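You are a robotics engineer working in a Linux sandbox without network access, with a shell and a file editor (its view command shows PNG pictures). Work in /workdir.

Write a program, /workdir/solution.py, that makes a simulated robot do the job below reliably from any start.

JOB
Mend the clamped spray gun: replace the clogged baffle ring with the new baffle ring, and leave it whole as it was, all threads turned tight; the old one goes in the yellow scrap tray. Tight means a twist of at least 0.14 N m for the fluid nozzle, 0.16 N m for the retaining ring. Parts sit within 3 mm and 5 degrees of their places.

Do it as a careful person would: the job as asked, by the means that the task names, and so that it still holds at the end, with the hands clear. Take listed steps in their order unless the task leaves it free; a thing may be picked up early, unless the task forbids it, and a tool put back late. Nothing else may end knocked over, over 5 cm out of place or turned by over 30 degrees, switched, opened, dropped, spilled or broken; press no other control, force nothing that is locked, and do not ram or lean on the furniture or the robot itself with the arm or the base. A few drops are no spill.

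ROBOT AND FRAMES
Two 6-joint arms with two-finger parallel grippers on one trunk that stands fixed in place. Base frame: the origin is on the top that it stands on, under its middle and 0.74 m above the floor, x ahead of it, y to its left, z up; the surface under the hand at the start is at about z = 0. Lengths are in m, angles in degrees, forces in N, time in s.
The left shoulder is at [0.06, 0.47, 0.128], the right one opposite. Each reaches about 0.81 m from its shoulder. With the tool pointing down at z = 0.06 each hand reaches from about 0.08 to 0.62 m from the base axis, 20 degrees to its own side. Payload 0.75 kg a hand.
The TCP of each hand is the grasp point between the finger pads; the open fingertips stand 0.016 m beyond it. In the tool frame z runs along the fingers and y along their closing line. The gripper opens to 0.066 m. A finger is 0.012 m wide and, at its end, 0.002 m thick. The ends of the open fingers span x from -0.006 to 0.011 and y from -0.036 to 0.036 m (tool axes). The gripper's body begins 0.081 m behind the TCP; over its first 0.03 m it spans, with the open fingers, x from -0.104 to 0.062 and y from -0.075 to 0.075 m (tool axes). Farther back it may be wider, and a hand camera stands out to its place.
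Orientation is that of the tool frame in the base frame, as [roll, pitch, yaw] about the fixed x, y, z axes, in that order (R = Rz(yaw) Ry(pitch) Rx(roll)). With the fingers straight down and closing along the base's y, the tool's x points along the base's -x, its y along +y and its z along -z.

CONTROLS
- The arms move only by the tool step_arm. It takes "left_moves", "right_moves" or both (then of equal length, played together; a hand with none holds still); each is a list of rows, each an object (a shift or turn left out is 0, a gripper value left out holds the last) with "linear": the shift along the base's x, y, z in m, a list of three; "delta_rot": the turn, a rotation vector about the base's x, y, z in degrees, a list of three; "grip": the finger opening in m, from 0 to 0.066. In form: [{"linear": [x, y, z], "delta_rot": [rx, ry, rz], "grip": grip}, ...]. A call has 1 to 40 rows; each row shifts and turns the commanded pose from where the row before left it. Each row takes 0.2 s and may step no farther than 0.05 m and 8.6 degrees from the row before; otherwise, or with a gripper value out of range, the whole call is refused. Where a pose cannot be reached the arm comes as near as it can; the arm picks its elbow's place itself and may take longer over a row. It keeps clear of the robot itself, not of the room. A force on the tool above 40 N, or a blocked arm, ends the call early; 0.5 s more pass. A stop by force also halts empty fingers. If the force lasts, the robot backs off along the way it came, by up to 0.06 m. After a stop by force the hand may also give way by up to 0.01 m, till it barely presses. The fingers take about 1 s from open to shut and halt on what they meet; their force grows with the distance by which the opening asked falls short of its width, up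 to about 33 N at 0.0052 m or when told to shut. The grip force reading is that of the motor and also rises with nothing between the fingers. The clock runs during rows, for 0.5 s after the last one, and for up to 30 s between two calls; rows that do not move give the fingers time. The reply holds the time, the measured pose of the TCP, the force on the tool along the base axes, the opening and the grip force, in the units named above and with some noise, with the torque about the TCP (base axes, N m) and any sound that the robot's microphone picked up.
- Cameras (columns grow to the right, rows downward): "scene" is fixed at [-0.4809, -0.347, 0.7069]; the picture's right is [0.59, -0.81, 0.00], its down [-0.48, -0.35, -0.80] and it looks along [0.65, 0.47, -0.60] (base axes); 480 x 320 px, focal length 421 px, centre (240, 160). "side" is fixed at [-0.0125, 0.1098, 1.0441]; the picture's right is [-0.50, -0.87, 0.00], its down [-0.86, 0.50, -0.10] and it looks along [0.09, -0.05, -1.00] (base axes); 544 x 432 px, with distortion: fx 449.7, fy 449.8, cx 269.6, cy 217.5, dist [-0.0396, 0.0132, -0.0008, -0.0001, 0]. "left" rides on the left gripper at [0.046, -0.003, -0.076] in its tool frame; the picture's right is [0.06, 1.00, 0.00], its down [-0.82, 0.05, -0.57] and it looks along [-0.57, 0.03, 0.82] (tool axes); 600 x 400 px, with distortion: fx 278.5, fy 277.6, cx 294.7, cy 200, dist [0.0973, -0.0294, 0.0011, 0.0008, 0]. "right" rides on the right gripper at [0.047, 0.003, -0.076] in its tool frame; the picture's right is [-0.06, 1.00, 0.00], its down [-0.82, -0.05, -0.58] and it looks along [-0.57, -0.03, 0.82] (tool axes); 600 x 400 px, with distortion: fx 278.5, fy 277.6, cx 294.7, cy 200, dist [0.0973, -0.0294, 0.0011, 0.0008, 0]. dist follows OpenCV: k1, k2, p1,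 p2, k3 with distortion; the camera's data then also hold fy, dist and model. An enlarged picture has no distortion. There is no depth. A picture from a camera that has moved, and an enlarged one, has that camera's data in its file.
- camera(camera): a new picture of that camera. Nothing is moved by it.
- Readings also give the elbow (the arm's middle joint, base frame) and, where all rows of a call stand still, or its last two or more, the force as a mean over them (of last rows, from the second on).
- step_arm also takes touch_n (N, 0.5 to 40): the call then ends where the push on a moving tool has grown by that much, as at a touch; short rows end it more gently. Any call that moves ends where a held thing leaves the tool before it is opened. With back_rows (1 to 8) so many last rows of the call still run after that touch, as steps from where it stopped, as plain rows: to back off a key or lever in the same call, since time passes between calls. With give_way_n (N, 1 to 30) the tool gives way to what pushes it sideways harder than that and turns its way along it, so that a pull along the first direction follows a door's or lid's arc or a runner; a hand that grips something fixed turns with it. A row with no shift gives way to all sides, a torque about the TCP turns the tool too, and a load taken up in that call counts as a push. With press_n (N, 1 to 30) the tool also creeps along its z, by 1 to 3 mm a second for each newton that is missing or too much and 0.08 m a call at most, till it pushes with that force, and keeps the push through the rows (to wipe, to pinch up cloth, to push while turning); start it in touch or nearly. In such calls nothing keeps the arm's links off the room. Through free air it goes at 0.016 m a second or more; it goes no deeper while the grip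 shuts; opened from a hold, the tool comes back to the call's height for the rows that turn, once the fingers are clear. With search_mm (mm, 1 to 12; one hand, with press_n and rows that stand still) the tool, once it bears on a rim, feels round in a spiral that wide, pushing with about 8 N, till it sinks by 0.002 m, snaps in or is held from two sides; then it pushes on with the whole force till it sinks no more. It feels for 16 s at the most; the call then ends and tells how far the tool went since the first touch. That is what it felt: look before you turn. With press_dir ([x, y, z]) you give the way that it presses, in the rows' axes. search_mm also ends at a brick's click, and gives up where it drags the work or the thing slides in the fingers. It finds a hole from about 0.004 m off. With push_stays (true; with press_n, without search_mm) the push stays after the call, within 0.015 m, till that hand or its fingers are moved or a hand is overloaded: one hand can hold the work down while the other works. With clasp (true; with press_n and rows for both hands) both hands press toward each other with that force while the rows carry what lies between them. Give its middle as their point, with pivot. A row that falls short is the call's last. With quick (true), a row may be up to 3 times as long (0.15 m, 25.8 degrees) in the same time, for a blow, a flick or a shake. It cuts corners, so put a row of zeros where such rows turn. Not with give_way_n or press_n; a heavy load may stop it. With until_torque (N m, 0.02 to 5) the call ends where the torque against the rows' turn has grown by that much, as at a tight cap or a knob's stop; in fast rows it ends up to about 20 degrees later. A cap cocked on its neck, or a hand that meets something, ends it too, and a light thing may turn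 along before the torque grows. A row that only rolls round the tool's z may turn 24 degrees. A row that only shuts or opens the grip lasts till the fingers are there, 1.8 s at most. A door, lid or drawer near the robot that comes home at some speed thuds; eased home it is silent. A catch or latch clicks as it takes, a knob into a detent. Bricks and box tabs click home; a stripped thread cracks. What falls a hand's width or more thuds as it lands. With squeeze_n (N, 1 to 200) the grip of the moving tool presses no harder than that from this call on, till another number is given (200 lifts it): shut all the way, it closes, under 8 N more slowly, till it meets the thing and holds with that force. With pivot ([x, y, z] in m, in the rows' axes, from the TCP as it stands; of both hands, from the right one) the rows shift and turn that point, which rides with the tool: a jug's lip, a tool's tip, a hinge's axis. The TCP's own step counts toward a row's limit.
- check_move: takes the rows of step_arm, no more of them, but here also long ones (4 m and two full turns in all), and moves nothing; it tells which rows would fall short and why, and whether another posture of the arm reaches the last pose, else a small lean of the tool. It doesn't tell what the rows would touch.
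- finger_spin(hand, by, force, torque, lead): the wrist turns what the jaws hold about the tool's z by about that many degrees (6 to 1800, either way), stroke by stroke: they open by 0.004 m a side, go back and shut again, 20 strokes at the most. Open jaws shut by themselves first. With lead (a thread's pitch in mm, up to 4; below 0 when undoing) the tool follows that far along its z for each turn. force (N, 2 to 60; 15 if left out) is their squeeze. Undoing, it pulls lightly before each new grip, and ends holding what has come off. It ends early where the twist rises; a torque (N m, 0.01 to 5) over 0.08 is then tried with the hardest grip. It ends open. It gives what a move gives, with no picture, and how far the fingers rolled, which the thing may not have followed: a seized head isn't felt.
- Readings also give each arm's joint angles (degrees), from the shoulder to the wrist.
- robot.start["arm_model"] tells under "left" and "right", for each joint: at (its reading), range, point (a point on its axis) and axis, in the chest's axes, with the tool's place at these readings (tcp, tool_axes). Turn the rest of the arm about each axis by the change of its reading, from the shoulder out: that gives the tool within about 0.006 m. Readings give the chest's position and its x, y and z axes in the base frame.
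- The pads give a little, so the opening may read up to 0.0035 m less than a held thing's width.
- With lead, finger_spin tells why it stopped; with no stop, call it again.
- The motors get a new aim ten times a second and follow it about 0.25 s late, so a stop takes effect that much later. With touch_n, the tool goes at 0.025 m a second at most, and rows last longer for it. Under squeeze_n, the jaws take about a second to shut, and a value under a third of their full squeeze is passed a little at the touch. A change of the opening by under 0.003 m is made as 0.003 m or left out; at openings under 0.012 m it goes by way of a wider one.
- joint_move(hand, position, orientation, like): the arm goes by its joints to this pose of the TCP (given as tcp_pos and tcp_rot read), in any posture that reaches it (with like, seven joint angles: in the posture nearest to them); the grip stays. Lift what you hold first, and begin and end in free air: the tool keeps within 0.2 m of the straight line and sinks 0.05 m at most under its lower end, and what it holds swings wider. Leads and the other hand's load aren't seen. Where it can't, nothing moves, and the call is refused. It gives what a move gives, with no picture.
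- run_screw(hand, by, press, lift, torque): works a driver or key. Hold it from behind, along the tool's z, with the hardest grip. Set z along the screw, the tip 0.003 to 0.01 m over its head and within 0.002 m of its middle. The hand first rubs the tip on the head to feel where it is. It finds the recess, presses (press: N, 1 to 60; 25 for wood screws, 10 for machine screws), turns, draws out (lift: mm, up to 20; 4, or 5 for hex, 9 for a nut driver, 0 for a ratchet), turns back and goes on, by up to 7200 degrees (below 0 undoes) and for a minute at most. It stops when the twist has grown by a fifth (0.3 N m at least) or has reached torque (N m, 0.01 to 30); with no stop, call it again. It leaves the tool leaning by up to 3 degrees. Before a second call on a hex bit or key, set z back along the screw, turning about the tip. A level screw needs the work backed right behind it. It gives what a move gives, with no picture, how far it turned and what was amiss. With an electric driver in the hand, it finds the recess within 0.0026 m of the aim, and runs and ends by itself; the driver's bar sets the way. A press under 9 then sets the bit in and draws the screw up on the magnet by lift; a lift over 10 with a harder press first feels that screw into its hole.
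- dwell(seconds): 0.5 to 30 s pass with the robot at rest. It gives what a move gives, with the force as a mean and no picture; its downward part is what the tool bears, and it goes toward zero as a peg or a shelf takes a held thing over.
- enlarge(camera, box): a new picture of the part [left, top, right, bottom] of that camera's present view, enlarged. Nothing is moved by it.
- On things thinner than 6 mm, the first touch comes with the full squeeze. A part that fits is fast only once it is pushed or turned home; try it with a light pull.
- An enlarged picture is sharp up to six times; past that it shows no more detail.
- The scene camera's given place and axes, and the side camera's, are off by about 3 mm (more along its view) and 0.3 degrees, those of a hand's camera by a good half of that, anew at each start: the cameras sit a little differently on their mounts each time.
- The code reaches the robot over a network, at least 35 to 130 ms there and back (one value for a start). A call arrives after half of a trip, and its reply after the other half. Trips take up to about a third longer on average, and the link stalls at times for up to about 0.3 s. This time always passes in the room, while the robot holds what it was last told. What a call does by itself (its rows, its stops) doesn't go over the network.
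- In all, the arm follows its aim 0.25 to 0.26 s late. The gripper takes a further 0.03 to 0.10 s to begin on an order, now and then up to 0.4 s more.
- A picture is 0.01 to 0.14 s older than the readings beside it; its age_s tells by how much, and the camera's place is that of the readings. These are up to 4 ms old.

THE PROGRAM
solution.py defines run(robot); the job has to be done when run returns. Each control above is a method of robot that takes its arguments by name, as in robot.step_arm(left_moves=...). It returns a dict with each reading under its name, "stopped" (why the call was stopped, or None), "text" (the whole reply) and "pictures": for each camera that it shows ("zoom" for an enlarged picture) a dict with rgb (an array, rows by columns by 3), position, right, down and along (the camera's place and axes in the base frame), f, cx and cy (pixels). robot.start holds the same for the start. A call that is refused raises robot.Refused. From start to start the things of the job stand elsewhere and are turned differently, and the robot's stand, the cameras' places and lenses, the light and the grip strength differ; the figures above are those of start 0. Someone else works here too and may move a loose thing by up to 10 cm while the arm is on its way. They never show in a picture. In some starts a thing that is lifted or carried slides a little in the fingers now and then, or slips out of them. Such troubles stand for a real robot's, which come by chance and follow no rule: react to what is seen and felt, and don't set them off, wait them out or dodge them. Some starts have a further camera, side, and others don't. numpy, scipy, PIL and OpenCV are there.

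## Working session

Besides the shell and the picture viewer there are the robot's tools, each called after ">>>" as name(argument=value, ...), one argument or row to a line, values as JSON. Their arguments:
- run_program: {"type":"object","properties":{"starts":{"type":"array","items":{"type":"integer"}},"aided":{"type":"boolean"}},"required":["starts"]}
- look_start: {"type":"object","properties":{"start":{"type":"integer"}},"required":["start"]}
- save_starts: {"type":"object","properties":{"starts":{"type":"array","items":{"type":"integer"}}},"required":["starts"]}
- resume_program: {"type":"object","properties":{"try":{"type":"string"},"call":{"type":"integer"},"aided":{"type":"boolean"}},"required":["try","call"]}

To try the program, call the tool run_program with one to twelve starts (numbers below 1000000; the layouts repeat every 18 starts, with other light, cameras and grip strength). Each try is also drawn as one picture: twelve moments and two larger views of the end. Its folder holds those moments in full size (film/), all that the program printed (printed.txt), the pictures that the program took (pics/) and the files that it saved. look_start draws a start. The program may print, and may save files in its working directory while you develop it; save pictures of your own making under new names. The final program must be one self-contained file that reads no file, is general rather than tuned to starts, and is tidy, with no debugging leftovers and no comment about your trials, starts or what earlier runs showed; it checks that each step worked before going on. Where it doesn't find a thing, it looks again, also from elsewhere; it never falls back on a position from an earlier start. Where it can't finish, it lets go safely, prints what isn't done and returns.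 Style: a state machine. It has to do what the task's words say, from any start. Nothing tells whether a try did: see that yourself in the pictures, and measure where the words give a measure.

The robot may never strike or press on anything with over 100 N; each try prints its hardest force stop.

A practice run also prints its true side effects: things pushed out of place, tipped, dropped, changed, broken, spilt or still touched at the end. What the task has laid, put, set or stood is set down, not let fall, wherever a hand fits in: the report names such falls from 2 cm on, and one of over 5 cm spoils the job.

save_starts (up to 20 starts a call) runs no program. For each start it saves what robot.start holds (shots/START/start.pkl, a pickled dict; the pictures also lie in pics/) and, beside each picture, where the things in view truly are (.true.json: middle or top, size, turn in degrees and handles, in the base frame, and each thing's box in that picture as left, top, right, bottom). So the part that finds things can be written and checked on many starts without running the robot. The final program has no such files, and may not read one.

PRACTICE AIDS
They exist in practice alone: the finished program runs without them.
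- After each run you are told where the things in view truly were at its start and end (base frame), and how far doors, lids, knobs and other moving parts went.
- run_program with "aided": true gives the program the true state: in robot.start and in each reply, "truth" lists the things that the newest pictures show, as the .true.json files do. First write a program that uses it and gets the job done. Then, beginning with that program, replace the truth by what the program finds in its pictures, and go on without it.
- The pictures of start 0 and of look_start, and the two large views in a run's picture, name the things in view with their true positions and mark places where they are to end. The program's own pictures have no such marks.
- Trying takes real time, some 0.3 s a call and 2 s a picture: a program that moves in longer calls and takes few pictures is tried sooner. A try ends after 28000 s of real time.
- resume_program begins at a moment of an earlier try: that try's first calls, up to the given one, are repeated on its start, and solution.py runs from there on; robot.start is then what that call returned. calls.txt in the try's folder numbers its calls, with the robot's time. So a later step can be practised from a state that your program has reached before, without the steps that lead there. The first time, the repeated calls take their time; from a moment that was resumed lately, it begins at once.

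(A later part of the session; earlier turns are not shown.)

```bash
cd /workdir; cat src/c_view.py src/d_calib.py
```

```text
# ---------------------------------------------------------------- pictures

def camera_axes(picture):
    return nearest_rotation(np.array([picture['right'], picture['down'], picture['along']]).T)


def sample(image, pixels):
    if pixels.size == 0:
        return np.zeros(pixels.shape[:-1] + image.shape[2:])
    maps = pixels.reshape(-1, pixels.shape[-2], 2).astype(np.float32)
    return cv2.remap(image, maps, None, cv2.INTER_LINEAR).reshape(pixels.shape[:-1] + image.shape[2:])


def seen_colours(views, points):
    """The colour of each point as most of the views show it; NaN where none does."""
    layers = np.sort([view.colours(points) for view in views], axis=0)
    middle = np.maximum(np.sum(~np.isnan(layers), axis=0) - 1, 0) / 2
    return sum(np.take_along_axis(layers, k.astype(int)[None], 0)[0] for k in (np.floor(middle), np.ceil(middle))) / 2


class View:
    """A hand camera's picture, taken at the joint readings `q`. Pixel (0, 0) is the middle of the first pixel."""

    def __init__(self, picture, arm, q):
        self.rgb, self.arm, self.q = np.asarray(picture['rgb']), arm, q
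        self.focal = np.array([picture['f'], picture.get('fy', picture['f'])], float)
        self.centre = np.array([picture['cx'], picture['cy']], float) - 0.5
        self.dist = np.array(picture.get('dist', np.zeros(5)), float)
        self.size = np.array(self.rgb.shape[1::-1])
        self.hidden = np.zeros(self.rgb.shape[:2], np.uint8)
        self.smoothed, self.slope_images = {}, None
        self.place()

    def place(self):
        self.position, self.axes = self.arm.camera_pose(self.q)

    def pixels(self, points):
        local = (points - self.position) @ self.axes
        depth = np.maximum(local[..., 2], 1e-4)
        x, y = np.clip(local[..., 0] / depth, -2, 2), np.clip(local[..., 1] / depth, -1.2, 1.2)
        k1, k2, p1, p2, k3 = self.dist
        r2 = x * x + y * y
        gain = 1 + np.minimum(r2, 2) * (k1 + np.minimum(r2, 2) * k2) + k3 * r2 ** 3
        bent = np.stack([x * gain + 2 * p1 * x * y + p2 * (r2 + 2 * x * x),
                         y * gain + p1 * (r2 + 2 * y * y) + 2 * p2 * x * y], -1)
        return np.where(local[..., 2:] > 1e-4, self.centre + self.focal * bent, -1e4)

    def slopes(self, pixels):
        """Directions in the camera's own axes, as x / z and y / z."""
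        bent = ((np.asarray(pixels, float) - self.centre) / self.focal).reshape(-1, 1, 2)
        return cv2.undistortPointsIter(bent, np.eye(3), self.dist, None, None, (3, 30, 1e-9)).reshape(-1, 2)

    def inside(self, pixels, margin=0):
        return np.all((pixels >= margin) & (pixels <= self.size - 1 - margin), axis=-1)

    def shows(self, pixels):
        return self.inside(pixels, 3) & (sample(self.hidden, pixels) == 0)

    def hide(self, points):
        """Leave out what lies behind these points, the fingers and the room between them."""
        corners = np.vstack([self.pixels(points), np.argwhere(self.hidden)[:, ::-1]]).astype(np.int32)
        self.hidden = cv2.dilate(cv2.fillConvexPoly(self.hidden.copy(), cv2.convexHull(corners), 1), np.ones((9, 9)))

    def colours(self, points):
        """The colours at these points as multiples of the top's colour; NaN where they are not shown."""
        pixels = self.pixels(points)
        return np.where(self.shows(pixels)[..., None], (sample(self.rgb, pixels) + 2.0) / self.arm.top_colour, np.nan)

    def tones(self, blur):
        """The colours on a scale on which grain is about as strong in the dark as in the light."""
        blur = round(blur * 4) / 4
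        if blur not in self.smoothed:
            self.smoothed[blur] = cv2.GaussianBlur(np.sqrt(self.rgb.astype(np.float32) + 5), (0, 0), blur)
        return self.smoothed[blur]

    def gradients(self):
        """The slopes of the tones to the right and downward, as multiples of what grain gives."""
        if self.slope_images is None:
            gx, gy = cv2.Sobel(self.tones(1.0), -1, 1, 0), cv2.Sobel(self.tones(1.0), -1, 0, 1)
            grain = max(np.percentile(np.sqrt(np.sum(gx ** 2 + gy ** 2, axis=-1)), 30), 0.15)
            self.slope_images = gx / np.float32(grain), gy / np.float32(grain)
        return self.slope_images


# ---------------------------------------------------------------- calibration

def fixed_pixels(views):
    """The pixels that show the fingers: dark in all of one hand camera's pictures."""
    grey = np.array([cv2.GaussianBlur(cv2.cvtColor(v.rgb, cv2.COLOR_RGB2GRAY), (0, 0), 1.5) for v in views], float)
    dark = np.percentile(grey / np.percentile(grey, 80, axis=(1, 2))[:, None, None], 70, axis=0) < 0.5
    return cv2.dilate(dark.astype(np.uint8), np.ones((15, 15), np.uint8))


def finger_edges():
    """Points on the outline of the open fingers' ends (tool axes), each followed by its tangent."""
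    corners = np.array([[14.9, 39.4, -8], [9.0, 33, 16], [-2.0, 33, 16], [-5.0, 33, -9]])
    edges = np.vstack([segment(a, b, 16)[1:-1] for a, b in zip(corners, corners[1:])]) * np.r_[[MM] * 3, [1] * 3]
    return np.vstack([edges, edges * [1, -1, 1, -1, 1, -1]])


def finger_shift(arm, views):
    """How far the fingers are from where the camera's given place on the hand would have them."""
    view, edges = views[0], finger_edges()
    position, axes = arm.pose(view.q)
    grey = cv2.GaussianBlur(np.percentile([v.rgb.mean(2) for v in views], 75, axis=0).astype(np.float32), (0, 0), 1.0)
    along = np.diff([view.pixels(position + (edges[:, :3] + k * MM * edges[:, 3:]) @ axes.T) for k in (0, 1)], axis=0)[0]
    outward = unit(along)[:, ::-1] * [-1, 1]
    shift = np.zeros(3)
    for step in (0.6 * MM, 0.1 * MM):
        shifts = shift + step * np.mgrid[-9:10, -9:10, -14:15].reshape(3, -1).T
        pixels = view.pixels(position + (edges[:, :3] + shifts[:, None]) @ axes.T)
        contrast = np.clip(sample(grey, pixels + outward) - sample(grey, pixels - outward), 0, None)
        shift = shifts[np.argmax(np.sum(contrast / (contrast + 60), axis=1))]
    return shift


def features(view):
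    grey = cv2.cvtColor(view.rgb, cv2.COLOR_RGB2GRAY)
    sift = cv2.SIFT_create(2000, contrastThreshold=0.008, enable_precise_upscale=True)
    points, marks = sift.detectAndCompute(grey, 1 - view.hidden)
    if marks is None:
        return np.zeros((0, 2)), np.zeros((0, 128), np.float32)
    return view.slopes([p.pt for p in points]), np.sqrt(marks / np.maximum(marks.sum(1, keepdims=True), 1))


def matched_tracks(views, found):
    """Points seen in several pictures, as arrays of picture number, point number and direction."""
    first = np.cumsum([0] + [len(slopes) for slopes, _ in found])
    links = []
    for i, (slopes_i, marks_i) in enumerate(found):
        for j, (slopes_j, marks_j) in enumerate(found[:i]):
            if min(len(slopes_i), len(slopes_j)) < 20 or views[i].axes[:, 2] @ views[j].axes[:, 2] < 0.45:
                continue
            likeness = marks_i @ marks_j.T
            best = likeness.argmax(1)
            gaps = np.sqrt(np.maximum(2 - 2 * np.partition(likeness, -2, axis=1)[:, -2:], 0))
            a = np.flatnonzero((likeness.argmax(0)[best] == np.arange(len(best))) & (gaps[:, 1] < 0.8 * gaps[:, 0]))
            ray_a = unit(np.c_[slopes_i[a], np.ones(len(a))] @ views[i].axes.T)
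            ray_b = unit(np.c_[slopes_j[best[a]], np.ones(len(a))] @ views[j].axes.T)
            normal = unit(np.cross(views[i].position - views[j].position, ray_a))
            a = a[np.abs(np.sum(normal * ray_b, 1)) < 0.25]
            if len(a) < 14:
                continue
            _, good = cv2.findEssentialMat(slopes_i[a], slopes_j[best[a]], np.eye(3), cv2.USAC_MAGSAC, 0.999,
                                           0.9 / views[i].focal[0])
            if good is not None and good.sum() >= 12:
                a = a[good.ravel() > 0]
                links.append(np.c_[first[i] + a, first[j] + best[a]])
    if not links:
        raise Setback('the hand cameras see too little to calibrate the arms')
    links = np.vstack(links)
    graph = sparse.coo_matrix((np.ones(len(links)), links.T), (first[-1], first[-1]))
    point = sparse.csgraph.connected_components(graph, directed=False)[1]
    picture = np.repeat(np.arange(len(found)), np.diff(first))
    sightings = np.bincount(point)
    pictures = np.bincount(np.unique(point * len(found) + picture) // len(found))
    keep = ((sightings >= 2) & (sightings == pictures))[point]
    return picture[keep], np.unique(point[keep], return_inverse=True)[1], np.vstack([s for s, _ in found])[keep]


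def triangulate(origins, rays, point):
    """For each point number the place nearest to its rays, and how well the rays fix it."""
    across = np.eye(3) - rays[:, :, None] * rays[:, None, :]
    normal, target = np.zeros((point.max() + 1, 3, 3)), np.zeros((point.max() + 1, 3, 1))
    np.add.at(normal, point, across)
    np.add.at(target, point, across @ origins[:, :, None])
    spread = np.linalg.eigvalsh(normal)
    return np.linalg.solve(normal + 1e-9 * np.eye(3), target)[..., 0], spread[:, 0] / spread[:, 2]


def block_matrix(blocks, columns, count):
    """A sparse matrix whose k-th pair of rows holds blocks[k] at block column columns[k]."""
    return sparse.bsr_matrix((blocks, columns, np.arange(len(blocks) + 1)),
                             (2 * len(blocks), count * blocks.shape[2])).tocsr()


def error_jacobian(arm, q):
    """How the camera's place and turn change with each of the arm's errors."""
    _, r, points, axes = arm.chain(arm.true_angles(q))
    joints = np.vstack([np.cross(axes, arm.camera_pose(q)[0] - points).T, axes.T])
    return np.hstack([joints, np.kron(np.eye(2), r), joints[:, 1:3] * arm.load(q)])


def foreknowledge(arm, views):
    """What is known of an arm's errors beforehand and from the look of its fingers, as weighted linear equations."""
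    spreads = np.r_[np.radians([1.5, 1.5, 1.5, 3, 3, 1.5]), [2 * MM] * 3, np.radians([0.2] * 3), np.radians([0.04] * 2)]
    fingers = np.zeros((3, 14))
    fingers[:, 6:12] = np.hstack([-np.eye(3), cross_matrix(FINGERTIP * UP - arm.mount[0])])
    weights = 1 / np.r_[spreads, [0.25 * MM] * 3]
    return np.vstack([np.eye(14), fingers]) * weights[:, None], np.r_[np.zeros(14), finger_shift(arm, views)] * weights


def calibrate(arms, views):
    """Find both arms' errors by bundle adjustment over their hand cameras' pictures, with the top at z = 0.

    Gives the points that were reconstructed.
    """
    for arm in arms:
        arm.errors = np.zeros(14)
    for view in views:
        view.place()
    all_pictures, all_points, all_slopes = matched_tracks(views, [features(view) for view in views])
    count, focal = len(views), views[0].focal[0]
    places, axes = np.array([v.position for v in views]), np.array([v.axes for v in views])
    trust = np.r_[[1 / (0.2 * MM)] * 3, [1 / np.radians(0.05)] * 3]
    known = [foreknowledge(arm, [view for view in views if view.arm is arm]) for arm in arms]
    prior, expected = sparse.block_diag([rows for rows, _ in known]).toarray(), np.concatenate([values for _, values in known])
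    for gate, soft, flat in ((40, 8, 0), (15, 3, 0), (5, 1.2, 0), (3, 0.7, 6 * MM), (2, 0.5, 3 * MM), (1.5, 0.4, 1.5 * MM)):
        rays = unit(np.einsum('nij,nj->ni', axes[all_pictures], np.c_[all_slopes, np.ones(len(all_slopes))]))
        cloud, spread = triangulate(places[all_pictures], rays, all_points)
        local = np.einsum('nji,nj->ni', axes[all_pictures], cloud[all_points] - places[all_pictures])
        wrong = np.linalg.norm(local[:, :2] / local[:, 2:] - all_slopes, axis=1) * focal > gate
        dropped = spread < 2e-3
        dropped[all_points[wrong | (local[:, 2] < 0.04) | (local[:, 2] > 1.5)]] = True
        keep = ~dropped[all_points]
        if keep.sum() < 100:
            raise Setback('the hand cameras see too little to calibrate the arms')
        picture, slopes = all_pictures[keep], all_slopes[keep]
        kept, point = np.unique(all_points[keep], return_inverse=True)
        cloud = cloud[kept]
        for _ in range(4):
            offset = cloud[point] - places[picture]
            local = np.einsum('nji,nj->ni', axes[picture], offset)
            miss = (local[:, :2] / local[:, 2:] - slopes) * focal
            weight = 2.5 / np.sqrt(1 + np.sum(miss ** 2, 1) / soft ** 2) * min(1, 1 / soft)
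            lens = np.concatenate([np.eye(2) * np.ones((len(miss), 1, 1)), -(local[:, :2] / local[:, 2:])[..., None]], 2)
            by_point = (focal * weight / local[:, 2])[:, None, None] * lens @ axes[picture].transpose(0, 2, 1)
            cameras = block_matrix(np.concatenate([-by_point, by_point @ cross_matrix(offset)], 2), picture, count)
            points = block_matrix(by_point, point, len(cloud))
            miss = (miss * weight[:, None]).ravel()
            stiffness = np.tile(np.eye(3), (len(cloud), 1, 1))
            np.add.at(stiffness, point, by_point.transpose(0, 2, 1) @ by_point)
            pull = (points.T @ miss).reshape(-1, 3)
            if flat:
                level = np.exp(-(cloud[:, 2] / flat) ** 2) / flat ** 2
                stiffness[:, 2, 2] += level
                pull[:, 2] += level * cloud[:, 2]
            give = sparse.bsr_matrix((np.linalg.inv(stiffness), np.arange(len(cloud)), np.arange(len(cloud) + 1)))
            coupling = cameras.T @ points
            tie = np.zeros((6 * count, 6 * count + 14 * len(arms)))
            strain = np.zeros(6 * count)
            for k, view in enumerate(views):
                rows, column = slice(6 * k, 6 * k + 6), 6 * count + 14 * arms.index(view.arm)
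                view.place()
                strain[rows] = trust * np.r_[places[k] - view.position, turn_of(axes[k] @ view.axes.T)]
                tie[rows, rows] = np.diag(trust)
                tie[rows, column:column + 14] = -trust[:, None] * error_jacobian(view.arm, view.q)
            normal, gradient = tie.T @ tie, tie.T @ strain
            normal[6 * count:, 6 * count:] += prior.T @ prior
            normal[:6 * count, :6 * count] += (cameras.T @ cameras - coupling @ give @ coupling.T).toarray()
            gradient += np.r_[cameras.T @ miss - coupling @ (give @ pull.ravel()),
                              prior.T @ (prior @ np.concatenate([arm.errors for arm in arms]) - expected)]
            step = -np.linalg.solve(normal, gradient)
            moves = step[:6 * count].reshape(-1, 6)
            places, axes = places + moves[:, :3], turn(moves[:, 3:]) @ axes
            cloud = cloud - (give @ (pull.ravel() + coupling.T @ step[:6 * count])).reshape(-1, 3)
            for arm, change in zip(arms, step[6 * count:].reshape(-1, 14)):
                arm.errors = arm.errors + change
    for view in views:
        view.place()
    return cloud
```

```bash
cd /workdir; cat src/e_fit.py src/f_parts.py
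```

```text
# ---------------------------------------------------------------- round parts in pictures

def circle(radius, height, count, middle=(0.0, 0.0)):
    """Points on a level circle, each followed by its tangent."""
    a = np.linspace(0, 2 * np.pi, count, endpoint=False)
    return np.c_[middle[0] + radius * np.cos(a), middle[1] + radius * np.sin(a), np.full(count, height),
                 -np.sin(a), np.cos(a), np.zeros(count)]


def segment(a, b, count=8):
    """Points on a straight edge, each followed by its tangent."""
    return np.c_[np.linspace(a, b, count + 2)[1:-1], np.tile(unit(np.subtract(b, a, dtype=float)), (count, 1))]


class Shape:
    """A round thing, in mm from the middle of its foot.

    `rims` (radius, height) are its sharp circles, the first two of them on its upper side; `body` (inner and outer
    radius, lower and upper height) is what may hide them; `face` (radius, height) is a circle on which it shows its
    `paint`; `marks` are the edges that tell its turn, and they repeat after `period` degrees.
    """

    def __init__(self, name, rims, body, face, paint, marks=(), period=360):
        self.name, self.paint, self.period = name, paint, period
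        self.rims, self.body = np.array(rims) * MM, np.array(body) * MM
        self.face = circle(face[0] * MM, face[1] * MM, 24)[:, :3]
        self.outline = np.vstack([circle(r, z, int(24 + 4 * r / MM)) for r, z in self.rims])
        self.marks = np.vstack([np.zeros((0, 6)), *marks]) * np.r_[[MM] * 3, [1] * 3]
        self.radius, self.height = self.body[:, 1].max(), self.body[:, 3].max()

    def visible(self, points, eye):
        """Which of these points the thing itself does not hide from an eye, all in the thing's own axes."""
        steps = points[:, None] + unit(eye - points)[:, None] * np.arange(1, 45)[:, None] * MM
        r, z = np.hypot(steps[..., 0], steps[..., 1])[..., None], steps[..., 2:]
        inner, outer, low, high = self.body.T
        return ~np.any((r > inner + 0.2 * MM) & (r < outer - 0.2 * MM) & (z > low) & (z < high - 0.2 * MM), axis=(1, 2))


class Sighting:
    """Where a shape stands: its foot, its axes, and the share of its edges that the pictures bear out."""

    def __init__(self, shape, foot, axes=np.eye(3), support=0.0):
        self.shape, self.foot, self.axes, self.support = shape, np.array(foot, float), axes, support

    @property
    def yaw(self):
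        level = swing(self.axes[:, 2], UP) @ self.axes[:, 0]
        return float(np.degrees(np.arctan2(level[1], level[0])))

    @property
    def tilt(self):
        return angle_between(self.axes[:, 2], UP)

    @property
    def middle(self):
        return self.world(self.shape.height / 2 * UP)

    def world(self, points):
        return self.foot + points @ self.axes.T

    def in_tool(self, position, axes):
        """This sighting in the axes of a tool in that pose: a hold."""
        return Sighting(self.shape, (self.foot - position) @ axes, axes.T @ self.axes, self.support)

    def carried(self, position, axes):
        """Where a part in this hold is when the tool has that pose."""
        return Sighting(self.shape, position + axes @ self.foot, axes @ self.axes, self.support)

    def tool_pose(self, hold, rise=0.0):
        """The tool's pose that brings a part in that hold to here, or that far above."""
        axes = self.axes @ hold.axes.T
        return self.foot + rise * UP - axes @ hold.foot, axes

    def edges(self, view, local):
        """The edge points that this view shows, with their pixels and the normals there."""
        local = local[self.shape.visible(local[:, :3], (view.position - self.foot) @ self.axes)]
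        pixels = view.pixels(self.world(local[:, :3]))
        along = view.pixels(self.world(local[:, :3] + 0.1 * MM * local[:, 3:])) - pixels
        shown = view.shows(pixels) & np.any(along != 0, axis=1)
        return local[shown, :3], pixels[shown], unit(along[shown])[:, ::-1] * [1, -1]

    def painted(self, views):
        """Whether its face has the right colour, as far as the views show it."""
        colours = np.vstack([view.colours(self.world(self.shape.face)) for view in views])
        colours = colours[~np.isnan(colours[:, 0])]
        return len(colours) == 0 or np.mean(self.shape.paint(colours)) > 0.25


def edge_strength(view, pixels, normals):
    """How clearly an edge with that normal runs through each pixel, from 0 to 1."""
    gx, gy = (sample(g, pixels) for g in view.gradients())
    across = np.linalg.norm(gx * normals[..., :1] + gy * normals[..., 1:], axis=-1)
    along = np.linalg.norm(gy * normals[..., :1] - gx * normals[..., 1:], axis=-1)
    clear = np.maximum(across - 2 * along, 0)
    return clear / (clear + 4)


def rim_map(guess, views, reach, cell):
    """For a grid of places round a guess, across its axis: how well the shape's upper rims would fit there."""
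    margin = int(guess.shape.radius / cell) + 2
    steps = np.arange(-int(reach / cell) - margin, int(reach / cell) + margin + 1) * cell
    grid = guess.world(np.stack(np.meshgrid(steps, steps, [0.0]), -1)[:, :, 0])
    total, weight = 0.0, 1e-9
    for radius, height in guess.shape.rims[:2]:
        y, x = np.mgrid[-margin:margin + 1, -margin:margin + 1]
        band = np.exp(-(np.hypot(x, y) - radius / cell) ** 2)
        kernel = band / band.sum() * np.exp(2j * np.arctan2(y, x))
        field, shown = 0.0, 0.0
        for view in views:
            pixels = view.pixels(grid + height * guess.axes[:, 2])
            level = sample(view.tones(max(0.6, 0.5 * cell * view.focal[0] / np.linalg.norm(view.position - guess.foot))), pixels)
            slope = np.sum(((cv2.Sobel(level, -1, 1, 0) + 1j * cv2.Sobel(level, -1, 0, 1)) / 8) ** 2, axis=-1)
            clear = view.shows(pixels)
            field, shown = field + clear * slope / (np.abs(slope) + 0.02), shown + clear
        share = np.sqrt(radius)
        total = total + share * (cv2.filter2D(field.real, -1, kernel.real) + cv2.filter2D(field.imag, -1, kernel.imag))
        weight = weight + share * (0.25 * len(views) + 0.75 * cv2.filter2D(shown, -1, np.abs(kernel)))
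    inner = (slice(margin, -margin),) * 2
    return grid[inner], (total / weight)[inner]


def peaks(score, count):
    """The indices of a map's highest summits."""
    summits = np.argwhere(score == cv2.dilate(score, np.ones((5, 5))))
    return tuple(summits[np.argsort(-score[tuple(summits.T)])[:count]].T)


def candidates(guesses, views, reach, cell, count):
    """The likeliest places of a shape within reach of one of the guesses."""
    found = []
    for guess in guesses:
        grid, score = rim_map(guess, views, reach, cell)
        best = peaks(score, count)
        found += [Sighting(guess.shape, foot, guess.axes, value) for foot, value in zip(grid[best], score[best])]
    return sorted(found, key=lambda s: -s.support)[:count]


def refine(guess, views, windows, spread, lean):
    """Draw a shape onto the edges in the pictures, which are sought within windows (mm) that narrow.

    `spread` (m, along the guess's axis) and `lean` (degrees) say how far the guess may be out; it is free sideways.
    """
    shape, fit = guess.shape, Sighting(guess.shape, guess.foot, guess.axes)
    firm = 1 / np.r_[0.05, 0.05, spread, np.radians([lean, lean, 20])]
    for window in windows:
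        rows, gaps, weights = [], [], []
        for view in views:
            points, pixels, normals = fit.edges(view, shape.outline)
            if len(points) == 0:
                continue
            scale = view.focal[0] / np.linalg.norm(view.position - fit.foot)
            half = max(window * MM * scale, 1.5)
            offsets = np.linspace(-half, half, 25)
            strength = edge_strength(view, pixels[:, None] + normals[:, None] * offsets[:, None], normals[:, None])
            summit = np.pad((strength[:, 1:-1] >= strength[:, :-2]) & (strength[:, 1:-1] >= strength[:, 2:]), ((0, 0), (1, 1)))
            liking = strength * summit * np.exp(-0.7 * (offsets / half) ** 2)
            best = liking.argmax(1)
            arms = (fit.world(points) - fit.foot)[:, None]
            nudges = np.concatenate([guess.axes.T + 0 * arms, np.cross(guess.axes.T, arms)], 1)
            shifts = view.pixels(fit.foot + arms + 1e-5 * nudges) - pixels[:, None]
            rows.append(np.sum(shifts * normals[:, None], -1) / 1e-5 / half)
            gaps.append(offsets[best] / half)
            weights.append((strength * summit)[np.arange(len(best)), best])
        if not rows:
            return fit
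        rows, gaps, weights = np.vstack(rows), np.concatenate(gaps), np.concatenate(weights)
        strayed = np.r_[(fit.foot - guess.foot) @ guess.axes, turn_of(fit.axes @ guess.axes.T) @ guess.axes]
        step = np.zeros(6)
        for width in (1.0, 0.5, 0.3, 0.3):
            trust = weights / (1 + ((gaps - rows @ step) / width) ** 2) ** 2
            step = np.linalg.solve(rows.T * trust @ rows + np.diag(firm ** 2), rows.T * trust @ gaps - firm ** 2 * strayed)
        fit.foot, fit.axes = fit.foot + guess.axes @ step[:3], turn(guess.axes @ step[3:]) @ fit.axes
        fit.support = float(np.mean((weights > 0.3) & (np.abs(gaps - rows @ step) < 0.6)))
    return fit


def find_turn(fit, views):
    """Turn a sighting about its own axis till its marks lie on edges."""
    def score(degrees):
        turned = Sighting(fit.shape, fit.foot, fit.axes @ turn(UP * np.radians(degrees)))
        found = [(view, *turned.edges(view, fit.shape.marks)[1:]) for view in views]
        return sum(edge_strength(view, pixels, normals).sum() for view, pixels, normals in found if len(pixels))

    angles = np.arange(0, fit.shape.period, 1.0)
    scores = np.array([score(a) for a in angles])
    best = np.argmax(sum(np.roll(scores, k) * w for k, w in ((-2, 1), (-1, 2), (0, 3), (1, 2), (2, 1))))
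    near = np.arange(-2, 3)
    lift = scores[(best + near) % len(angles)] - np.median(scores)
    lift = np.maximum(lift, 1e-6) ** 2
    fit.axes = fit.axes @ turn(UP * np.radians(wrap(angles[best] + lift @ near / lift.sum(), fit.shape.period)))
    return fit


def best_fit(guesses, views, reach, spread, lean, least):
    """The best sighting near these guesses, or None if the pictures bear out less than that share of its edges."""
    pixel = min(np.linalg.norm(view.position - guesses[0].foot) / view.focal[0] for view in views)
    cell = float(np.clip(2 * pixel, 0.5 * MM, 1.2 * MM))
    windows = np.array([2.4, 1.6, 1.0, 0.6, 0.4, 0.4]) * cell / MM
    if len(guesses) > 1:
        windows = np.r_[2.0, 2.0, windows]
    fits = [refine(c, views, windows, spread, lean) for c in candidates(guesses, views, reach, cell, 3 + len(guesses) // 4)]
    fits = [fit for fit in fits if fit.support >= least and fit.painted(views)]
    if not fits:
        return None
    fit = max(fits, key=lambda s: s.support)
    return find_turn(fit, views) if len(fit.shape.marks) else fit


# ---------------------------------------------------------------- the things of the job
# Colours are red, green and blue as multiples of those of the wooden top.

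def is_black(colour):
    return (colour[..., 0] < 0.65) & (colour[..., 2] > colour[..., 0])


def is_pale(colour):
    return (colour[..., 2] > 0.7) & (colour[..., 2] > 1.15 * colour[..., 0])


def is_yellow(colour):
    return (colour[..., 1] > 0.88 * colour[..., 0]) & (colour[..., 2] < 0.78 * colour[..., 1])


def is_brass(colour):
    return (colour[..., 1] > 0.72 * colour[..., 0]) & (colour[..., 2] < 0.8 * colour[..., 1])


def is_red(colour):
    return colour[..., 1] < 0.8 * colour[..., 0]


def is_wood(colour):
    red, green, blue = np.moveaxis(colour, -1, 0)
    return (np.abs(red - 1.05) < 0.5) & (np.abs(green / red - 0.97) < 0.13) & (np.abs(blue / green - 0.96) < 0.17)


class Part(Shape):
    """A part of the gun's nose, in mm.

    `seat` is the height of its foot over that of the gun head, and `gate` the height over its seat from which on it
    fits closely. The fingers take it where it is `width` wide, with their ends `tip` over its foot. A threaded part
    has a `pitch`, comes to rest `thread` over its seat when it is put on, and is `tight` at that twist (N m).
    """

    def __init__(self, *shape, seat, gate, width, tip, pitch=0.0, thread=0.0, tight=0.0):
        super().__init__(*shape)
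        self.seat, self.gate, self.width, self.tip = np.array([seat, gate, width, tip]) * MM
        self.pitch, self.thread, self.tight = pitch * MM, thread * MM, tight
        self.opening = self.width + 17 * MM


HOLES = [circle(1.35, 10, 12, 12.7 * heading(45 * k)) for k in range(8)]
HORNS = [segment(np.multiply(a, [side, 1, 1]), np.multiply(b, [side, 1, 1])) for side in (-1, 1) for a, b in (
    ((6.2, -3.7, 21), (6.2, 3.7, 21)), ((6.2, -3.7, 21), (10, -3.7, 30.5)), ((6.2, 3.7, 21), (10, 3.7, 30.5)),
    ((11, -3.7, 31), (11, 3.7, 31)))]

RETAINER = Part('retaining ring', [(14.6, 24), (21.4, 24)], [(14.6, 21.4, 0, 24)], (18, 24), is_black,
                seat=4, gate=20, width=41.4, tip=3.5, pitch=1.5, thread=4.6, tight=0.16)
CAP = Part('air cap', [(12.5, 21), (2.3, 21), (14.1, 17.3), (16.2, 3.8)],
           [(0, 12.5, 0, 21), (0, 14.1, 0, 17.3), (0, 16.2, 0, 3.8), (12, 12, 21, 31)], (4.5, 21), is_brass, HORNS, 180,
           seat=20, gate=10.2, width=26.8, tip=6.5)
NOZZLE = Part('fluid nozzle', [(10.15, 25.2), (7.0, 25.2), (1.4, 35.2)],
              [(0, 4.3, 0, 15), (0, 10.15, 15, 25.2), (0, 5.5, 25, 28), (0, 3.8, 28, 31), (0, 1.4, 31, 35.2)],
              (8.6, 25.2), is_pale, seat=5, gate=10, width=18.7, tip=17.3, pitch=1.0, thread=2.8, tight=0.14)
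NEW_BAFFLE = Part('new baffle ring', [(16, 10), (7.05, 9.3), (16, 0.3)], [(7.05, 16, 0, 10)], (9.5, 10), is_pale, HOLES, 45,
                  seat=10, gate=5, width=30.8, tip=3.3)
OLD_BAFFLE = Part('clogged baffle ring', [(16, 10), (7.05, 9.3)], [(7.05, 16, 0, 10)], (14.5, 10), is_red, HOLES, 45,
                  seat=10, gate=5, width=30.8, tip=3.8)
HEAD = Shape('gun head', [(16.3, 10), (4.7, 13.6), (5.3, 15)], [(0, 16.3, 0, 10), (5.4, 6.4, 10, 15)], (11, 10), is_pale)
THROAT = Shape('gun throat', [(4.7, 13.6), (6.4, 15)], [(5.4, 6.4, 10, 15), (7.05, 16, 10, 20)], (2.5, 13.6), is_black)
HEAD_HEIGHT = 0.12

# The parts board is known by its socket for the nozzle, and measured from the foot of that.
BOARD_LOW, BOARD_HIGH, BOARD_TOP, PEG = np.array([-125, -40]), np.array([45, 110]), 12 * MM, (-80, 70)
CORNERS = [at(BOARD_LOW, 0), at((BOARD_LOW[0], BOARD_HIGH[1]), 0), at(BOARD_HIGH, 0), at((BOARD_HIGH[0], BOARD_LOW[1]), 0)]
SOCKET = Shape('parts board', [(7.65, 16.3), (4.6, 15.5), (7.65, 0.1)], [(4.6, 7.65, 0, 16.3)], (6.5, 16.3), is_black,
               [segment(CORNERS[k - 1], CORNERS[k], 32) for k in range(4)] + [circle(5.3, 6.5, 16, PEG)])
TRAY_FLOOR, TRAY_RIM = 4 * MM, 30 * MM
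```

```bash
cd /workdir; cat src/g_bench.py
```

```text
# ---------------------------------------------------------------- the bench

CELL = 2 * MM
TOP = np.stack(np.meshgrid(np.arange(-0.06, 0.40, CELL), np.arange(-0.42, 0.42, CELL), [0.0], indexing='ij'), -1)[:, :, 0]

# Boxes round one half of a hand (tool axes): a finger's end, the rest of that finger, and the gripper's body.
HAND_LOW = np.array([[-0.007, 0.0, 0.0], [-0.014, 0.0, -0.08], [-0.104, -0.1, -0.2]])
HAND_HIGH = np.array([[0.008, 0.004, 0.016], [0.018, 0.016, 0.0], [0.066, 0.075, -0.072]])
PAST_LOAD = 0.024       # where, along the tool's x, the camera sees past what the hand holds


def nearest_views(views, point, count=6):
    shown = [view for view in views if view.shows(view.pixels(point[None]))[0]]
    return sorted(shown, key=lambda view: np.linalg.norm(view.position - point))[:count]


def column(foot, radius, height, margin):
    """Obstacle points on the wall of an upright cylinder, each with the margin to keep from it."""
    points = np.vstack([circle(radius, z, 8 + int(500 * radius))[:, :3] for z in np.linspace(0, height, 2 + int(height / 0.015))])
    return np.c_[foot + points, np.full(len(points), margin)]


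def find_tray(views):
    """The middle of the yellow tray's floor, or None."""
    yellow = is_yellow(seen_colours(views, TOP + TRAY_RIM / 2 * UP)).astype(np.uint8)
    patches = cv2.findContours(cv2.morphologyEx(yellow, cv2.MORPH_OPEN, np.ones((2, 2))), cv2.RETR_EXTERNAL, cv2.CHAIN_APPROX_SIMPLE)[0]
    if not patches:
        return None
    middle, size, _ = cv2.minAreaRect(max(patches, key=lambda patch: cv2.contourArea(cv2.convexHull(patch))))
    return TOP[0, 0] + at(np.array(middle[::-1]) * CELL, TRAY_FLOOR) if 0.09 < min(size) * CELL < 0.17 else None


class Bench:
    """What is known of the things on the top.

    `nose` is the foot of the gun head, and `places` holds the last sighting of each part that lies on the top.
    """

    def __init__(self, left_views, cloud):
        ring = best_fit([Sighting(RETAINER, [0.17, 0.0, HEAD_HEIGHT + RETAINER.seat])], left_views, 0.13, 0.005, 1, 0.25)
        if ring is None:
            raise Setback('the spray gun was not found')
        self.nose = ring.foot - RETAINER.seat * UP
        self.places, self.board, self.colours = {}, None, np.full(TOP.shape, np.nan)
        self.update(left_views)
        tall = cloud[(cloud[:, 2] > 0.035) & (cloud[:, 2] < 0.4) & (self.off_board(cloud) > 0.025)]
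        company = np.sum(np.linalg.norm(tall[:, None] - tall, axis=-1) < 0.025, axis=1)
        self.tall = tall[company > 4]

    def update(self, views):
        """Take in where the board lies and what covers the top, as far as these views show it."""
        if NOZZLE not in self.places:
            self.board = best_fit([Sighting(SOCKET, [0.13, 0.24, BOARD_TOP])], views, 0.17, 0.001, 0.3, 0.4) or self.board
        if self.board is None:
            raise Setback('the parts board was not found')
        colours = seen_colours(views, TOP + self.level(TOP)[..., None] * UP)
        self.colours = np.where(np.isnan(colours), self.colours, colours)

    def on_gun(self, sighting):
        return np.hypot(*(sighting.foot - self.nose)[:2]) < 0.015 and sighting.foot[2] > self.nose[2] - 5 * MM

    def follow_gun(self, sighting):
        """The vice can creep on the top, so each sighting of something on the gun tells anew where that is."""
        if self.on_gun(sighting):
            self.nose = at(sighting.foot, self.nose[2])

    def off_board(self, points):
        """How far outside the board's outline these points are; below zero within it."""
        local = ((points - self.board.foot) * [1, 1, 0] @ self.board.axes)[..., :2]
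        return np.maximum(BOARD_LOW * MM - local, local - BOARD_HIGH * MM).max(-1)

    def level(self, points):
        return np.where(self.off_board(points) < 0, BOARD_TOP, 0.0)

    def obstacles(self, part, near):
        """Points that a hand which works on this part has to keep off, each with its margin."""
        things = [column(np.zeros(3), 0.02, 0.45, 0.012), column(np.zeros(3), 0.055, 0.06, 0.005),
                  column(self.board.world(at(PEG, 0) * MM), 5.3 * MM, 6.5 * MM, 1 * MM)]
        things += [column(at((0.06, side * 0.47), 0), 0.11, 0.1, 0.005) for side in (-1, 1)]
        things += [column(s.middle - s.shape.height / 2 * UP, s.shape.radius, s.shape.height, 2 * MM)
                   for other, s in self.places.items() if other is not part]
        if np.linalg.norm((near - self.board.foot)[:2]) > 6 * MM:
            things.append(column(self.board.foot, SOCKET.radius, SOCKET.height, 1 * MM))
        tall = self.tall
        if np.linalg.norm((near - self.nose)[:2]) > 0.01:
            things.append(column(self.nose * [1, 1, 0], RETAINER.radius, HEAD_HEIGHT + 0.055, 0.01))
        else:
            tall = tall[np.linalg.norm((tall - self.nose)[:, :2], axis=1) > 0.05]
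        points = np.vstack(things + [np.c_[tall, np.full(len(tall), 0.01)]])
        return points[np.linalg.norm(points[:, :3] - near, axis=1) < 0.3]

    def clearance(self, obstacles, position, axes, opening):
        """How much room a hand in this pose has beyond the margins."""
        low, high = (box + np.outer([1, 1, 0], [0, opening / 2, 0]) for box in (HAND_LOW, HAND_HIGH))
        local = (obstacles[:, :3] - position) @ axes
        local[:, 1] = np.abs(local[:, 1])
        gaps = np.maximum(low - local[:, None], local[:, None] - high)
        room = np.linalg.norm(np.maximum(gaps, 0), axis=-1) + np.minimum(gaps.max(-1), 0) - obstacles[:, 3:]
        ends = position + np.array([[x[k, 0], side * high[k, 1], high[k, 2]] for k in range(3) for x in (low, high) for side in (-1, 1)]) @ axes.T
        over = ends[:, 2] - np.where(self.off_board(ends) < 3 * MM, BOARD_TOP, 0.0)
        return min(room.min(initial=1.0), 5 * over[:4].min() - 3 * MM, over[4:].min() - 3 * MM)

    def rate(self, arm, obstacles, position, axes, opening):
        """How good a pose is to work in: up to 1 with ample room, below 0 where the hand or the elbow may touch."""
        if abs(arm.roll_of(position, axes)) > 150:
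            return -np.inf
        q = arm.angles_for(position, axes, arm.rough_angles(position, axes))
        if q is None:
            return -np.inf
        room = min(self.clearance(obstacles, position, axes, opening), 0.012)
        play = min(np.degrees(np.abs(arm.limits - q[:, None]).min()), 20)
        return room / 0.012 - max(arm.elbow_out(q), 0) / 0.005 - (20 - play) / 15 - abs(arm.roll_of(position, axes)) / 1000

    def grasp(self, arm, sighting, shun=()):
        """The best pose in which to take a part, and its rating. The hand leans about its closing line if need be."""
        part, obstacles, options = sighting.shape, self.obstacles(sighting.shape, sighting.foot), []
        upright = swing(UP, sighting.axes[:, 2])
        for lean in (0, -10, 10, -20, 20, -30, 30, -40, 40):
            if options and max(rating for rating, _, _ in options) > 1 - abs(lean) / 40:
                break
            tip = sighting.world((part.tip + max(0.0, 0.007 * np.sin(np.radians(abs(lean))) - 2 * MM)) * UP)
            for yaw in range(0, 360, 10):
                axes = upright @ pointing_down(yaw) @ turn([0, np.radians(lean), 0])
                position = tip - FINGERTIP * axes[:, 2]
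                rating = self.rate(arm, obstacles, position, axes, part.opening) - abs(lean) / 40
                options.append((rating - sum(abs(wrap(yaw - bad, 180)) < 25 for bad in shun), position, axes))
        return max(options, key=lambda option: option[0])

    def setting(self, arm, hold, foot, yaws):
        """The best of these turns in which to set down a held part; of two, the first if it will do."""
        obstacles, opening, ratings = self.obstacles(hold.shape, foot), hold.shape.opening, []
        targets = [Sighting(hold.shape, foot, turn(UP * np.radians(yaw))) for yaw in yaws]
        for target in targets:
            position, axes = target.tool_pose(hold)
            room = self.clearance(obstacles, position - axes @ [PAST_LOAD, 0, 0.08], axes, opening)
            ratings.append(self.rate(arm, obstacles, position, axes, opening) + min(room, 0) / 0.012)
        return targets[0 if ratings[0] > 0.5 and len(targets) == 2 else int(np.argmax(ratings))]

    def resting(self, shape, place, most_tilt):
        """The ways in which a shape may lie about that place."""
        guesses = [Sighting(shape, at(place, self.level(place)))]
        for tilt in np.radians(np.arange(20, most_tilt + 1, 20)):
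            for azimuth in np.linspace(0, 360, int(18 * np.sin(tilt)) + 1, endpoint=False):
                axes = swing(UP, np.cos(tilt) * UP + np.sin(tilt) * heading(azimuth))
                middle = self.level(place + shape.radius * heading(azimuth)) + shape.radius * np.sin(tilt) + shape.height / 2 * abs(np.cos(tilt))
                guesses.append(Sighting(shape, at(place, middle) - shape.height / 2 * axes[:, 2], axes))
        return guesses

    def find(self, part, views):
        """Look for a part on the top: first for patches of its colour and size, then for its edges."""
        paint = part.paint(seen_colours(views, TOP + (self.level(TOP)[..., None] + part.height / 2) * UP)).astype(np.float32)
        size = int(part.radius / CELL)
        paint = cv2.GaussianBlur(paint, (0, 0), 0.5 * size)
        around = cv2.circle(np.zeros((4 * size + 5,) * 2, np.uint8), (2 * size + 2,) * 2, 2 * size + 2, 1)
        patches = paint - cv2.dilate(paint, around)
        fits = []
        for place in TOP[peaks(patches, 5)]:
            near = nearest_views(views, place)
            if len(near) > 1:
                fits.append(best_fit(self.resting(part, place, 40), near, 0.014, 0.008, 15, 0.45))
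        fit = max(filter(None, fits), key=lambda s: s.support - 0.1 * (s.tilt > 8), default=None)
        return Sighting(part, at(fit.middle, self.level(fit.middle)), support=fit.support) if fit and fit.tilt < 8 else fit

    def free_spot(self, arm, part, shun=()):
        """A bare, level place where the hand has room to set a part down, on the board if there is one."""
        bare = is_wood(self.colours) & (np.abs(self.off_board(TOP)) > 2 * MM)
        room = cv2.distanceTransform(np.pad(bare, 1).astype(np.uint8), cv2.DIST_L2, 5)[1:-1, 1:-1] * CELL
        spots = TOP[::4, ::4][room[::4, ::4] > part.radius + 6 * MM]
        taken = [(s.middle, s.shape.radius) for other, s in self.places.items() if other is not part] + [(s, 0.0) for s in shun]
        for place, radius in taken + [(self.board.foot, NOZZLE.radius), (self.board.world(at(PEG, 0) * MM), 0.0)]:
            spots = spots[np.linalg.norm((spots - place)[:, :2], axis=1) > part.radius + radius + 0.022]
        spots = spots[np.linalg.norm((spots - arm.points[0])[:, :2], axis=1) > 0.215]
        spots = spots + self.level(spots)[:, None] * UP
        for spot in spots[np.argsort(np.linalg.norm(spots - self.board.world(at((-40, 0), 0) * MM), axis=1) - 2 * spots[:, 2])]:
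            obstacles, position = self.obstacles(part, spot), spot + (part.tip + FINGERTIP) * UP
            if sum(self.rate(arm, obstacles, position, pointing_down(yaw), part.opening) > 0.7 for yaw in range(0, 360, 30)) >= 3:
                return spot
        return None
```

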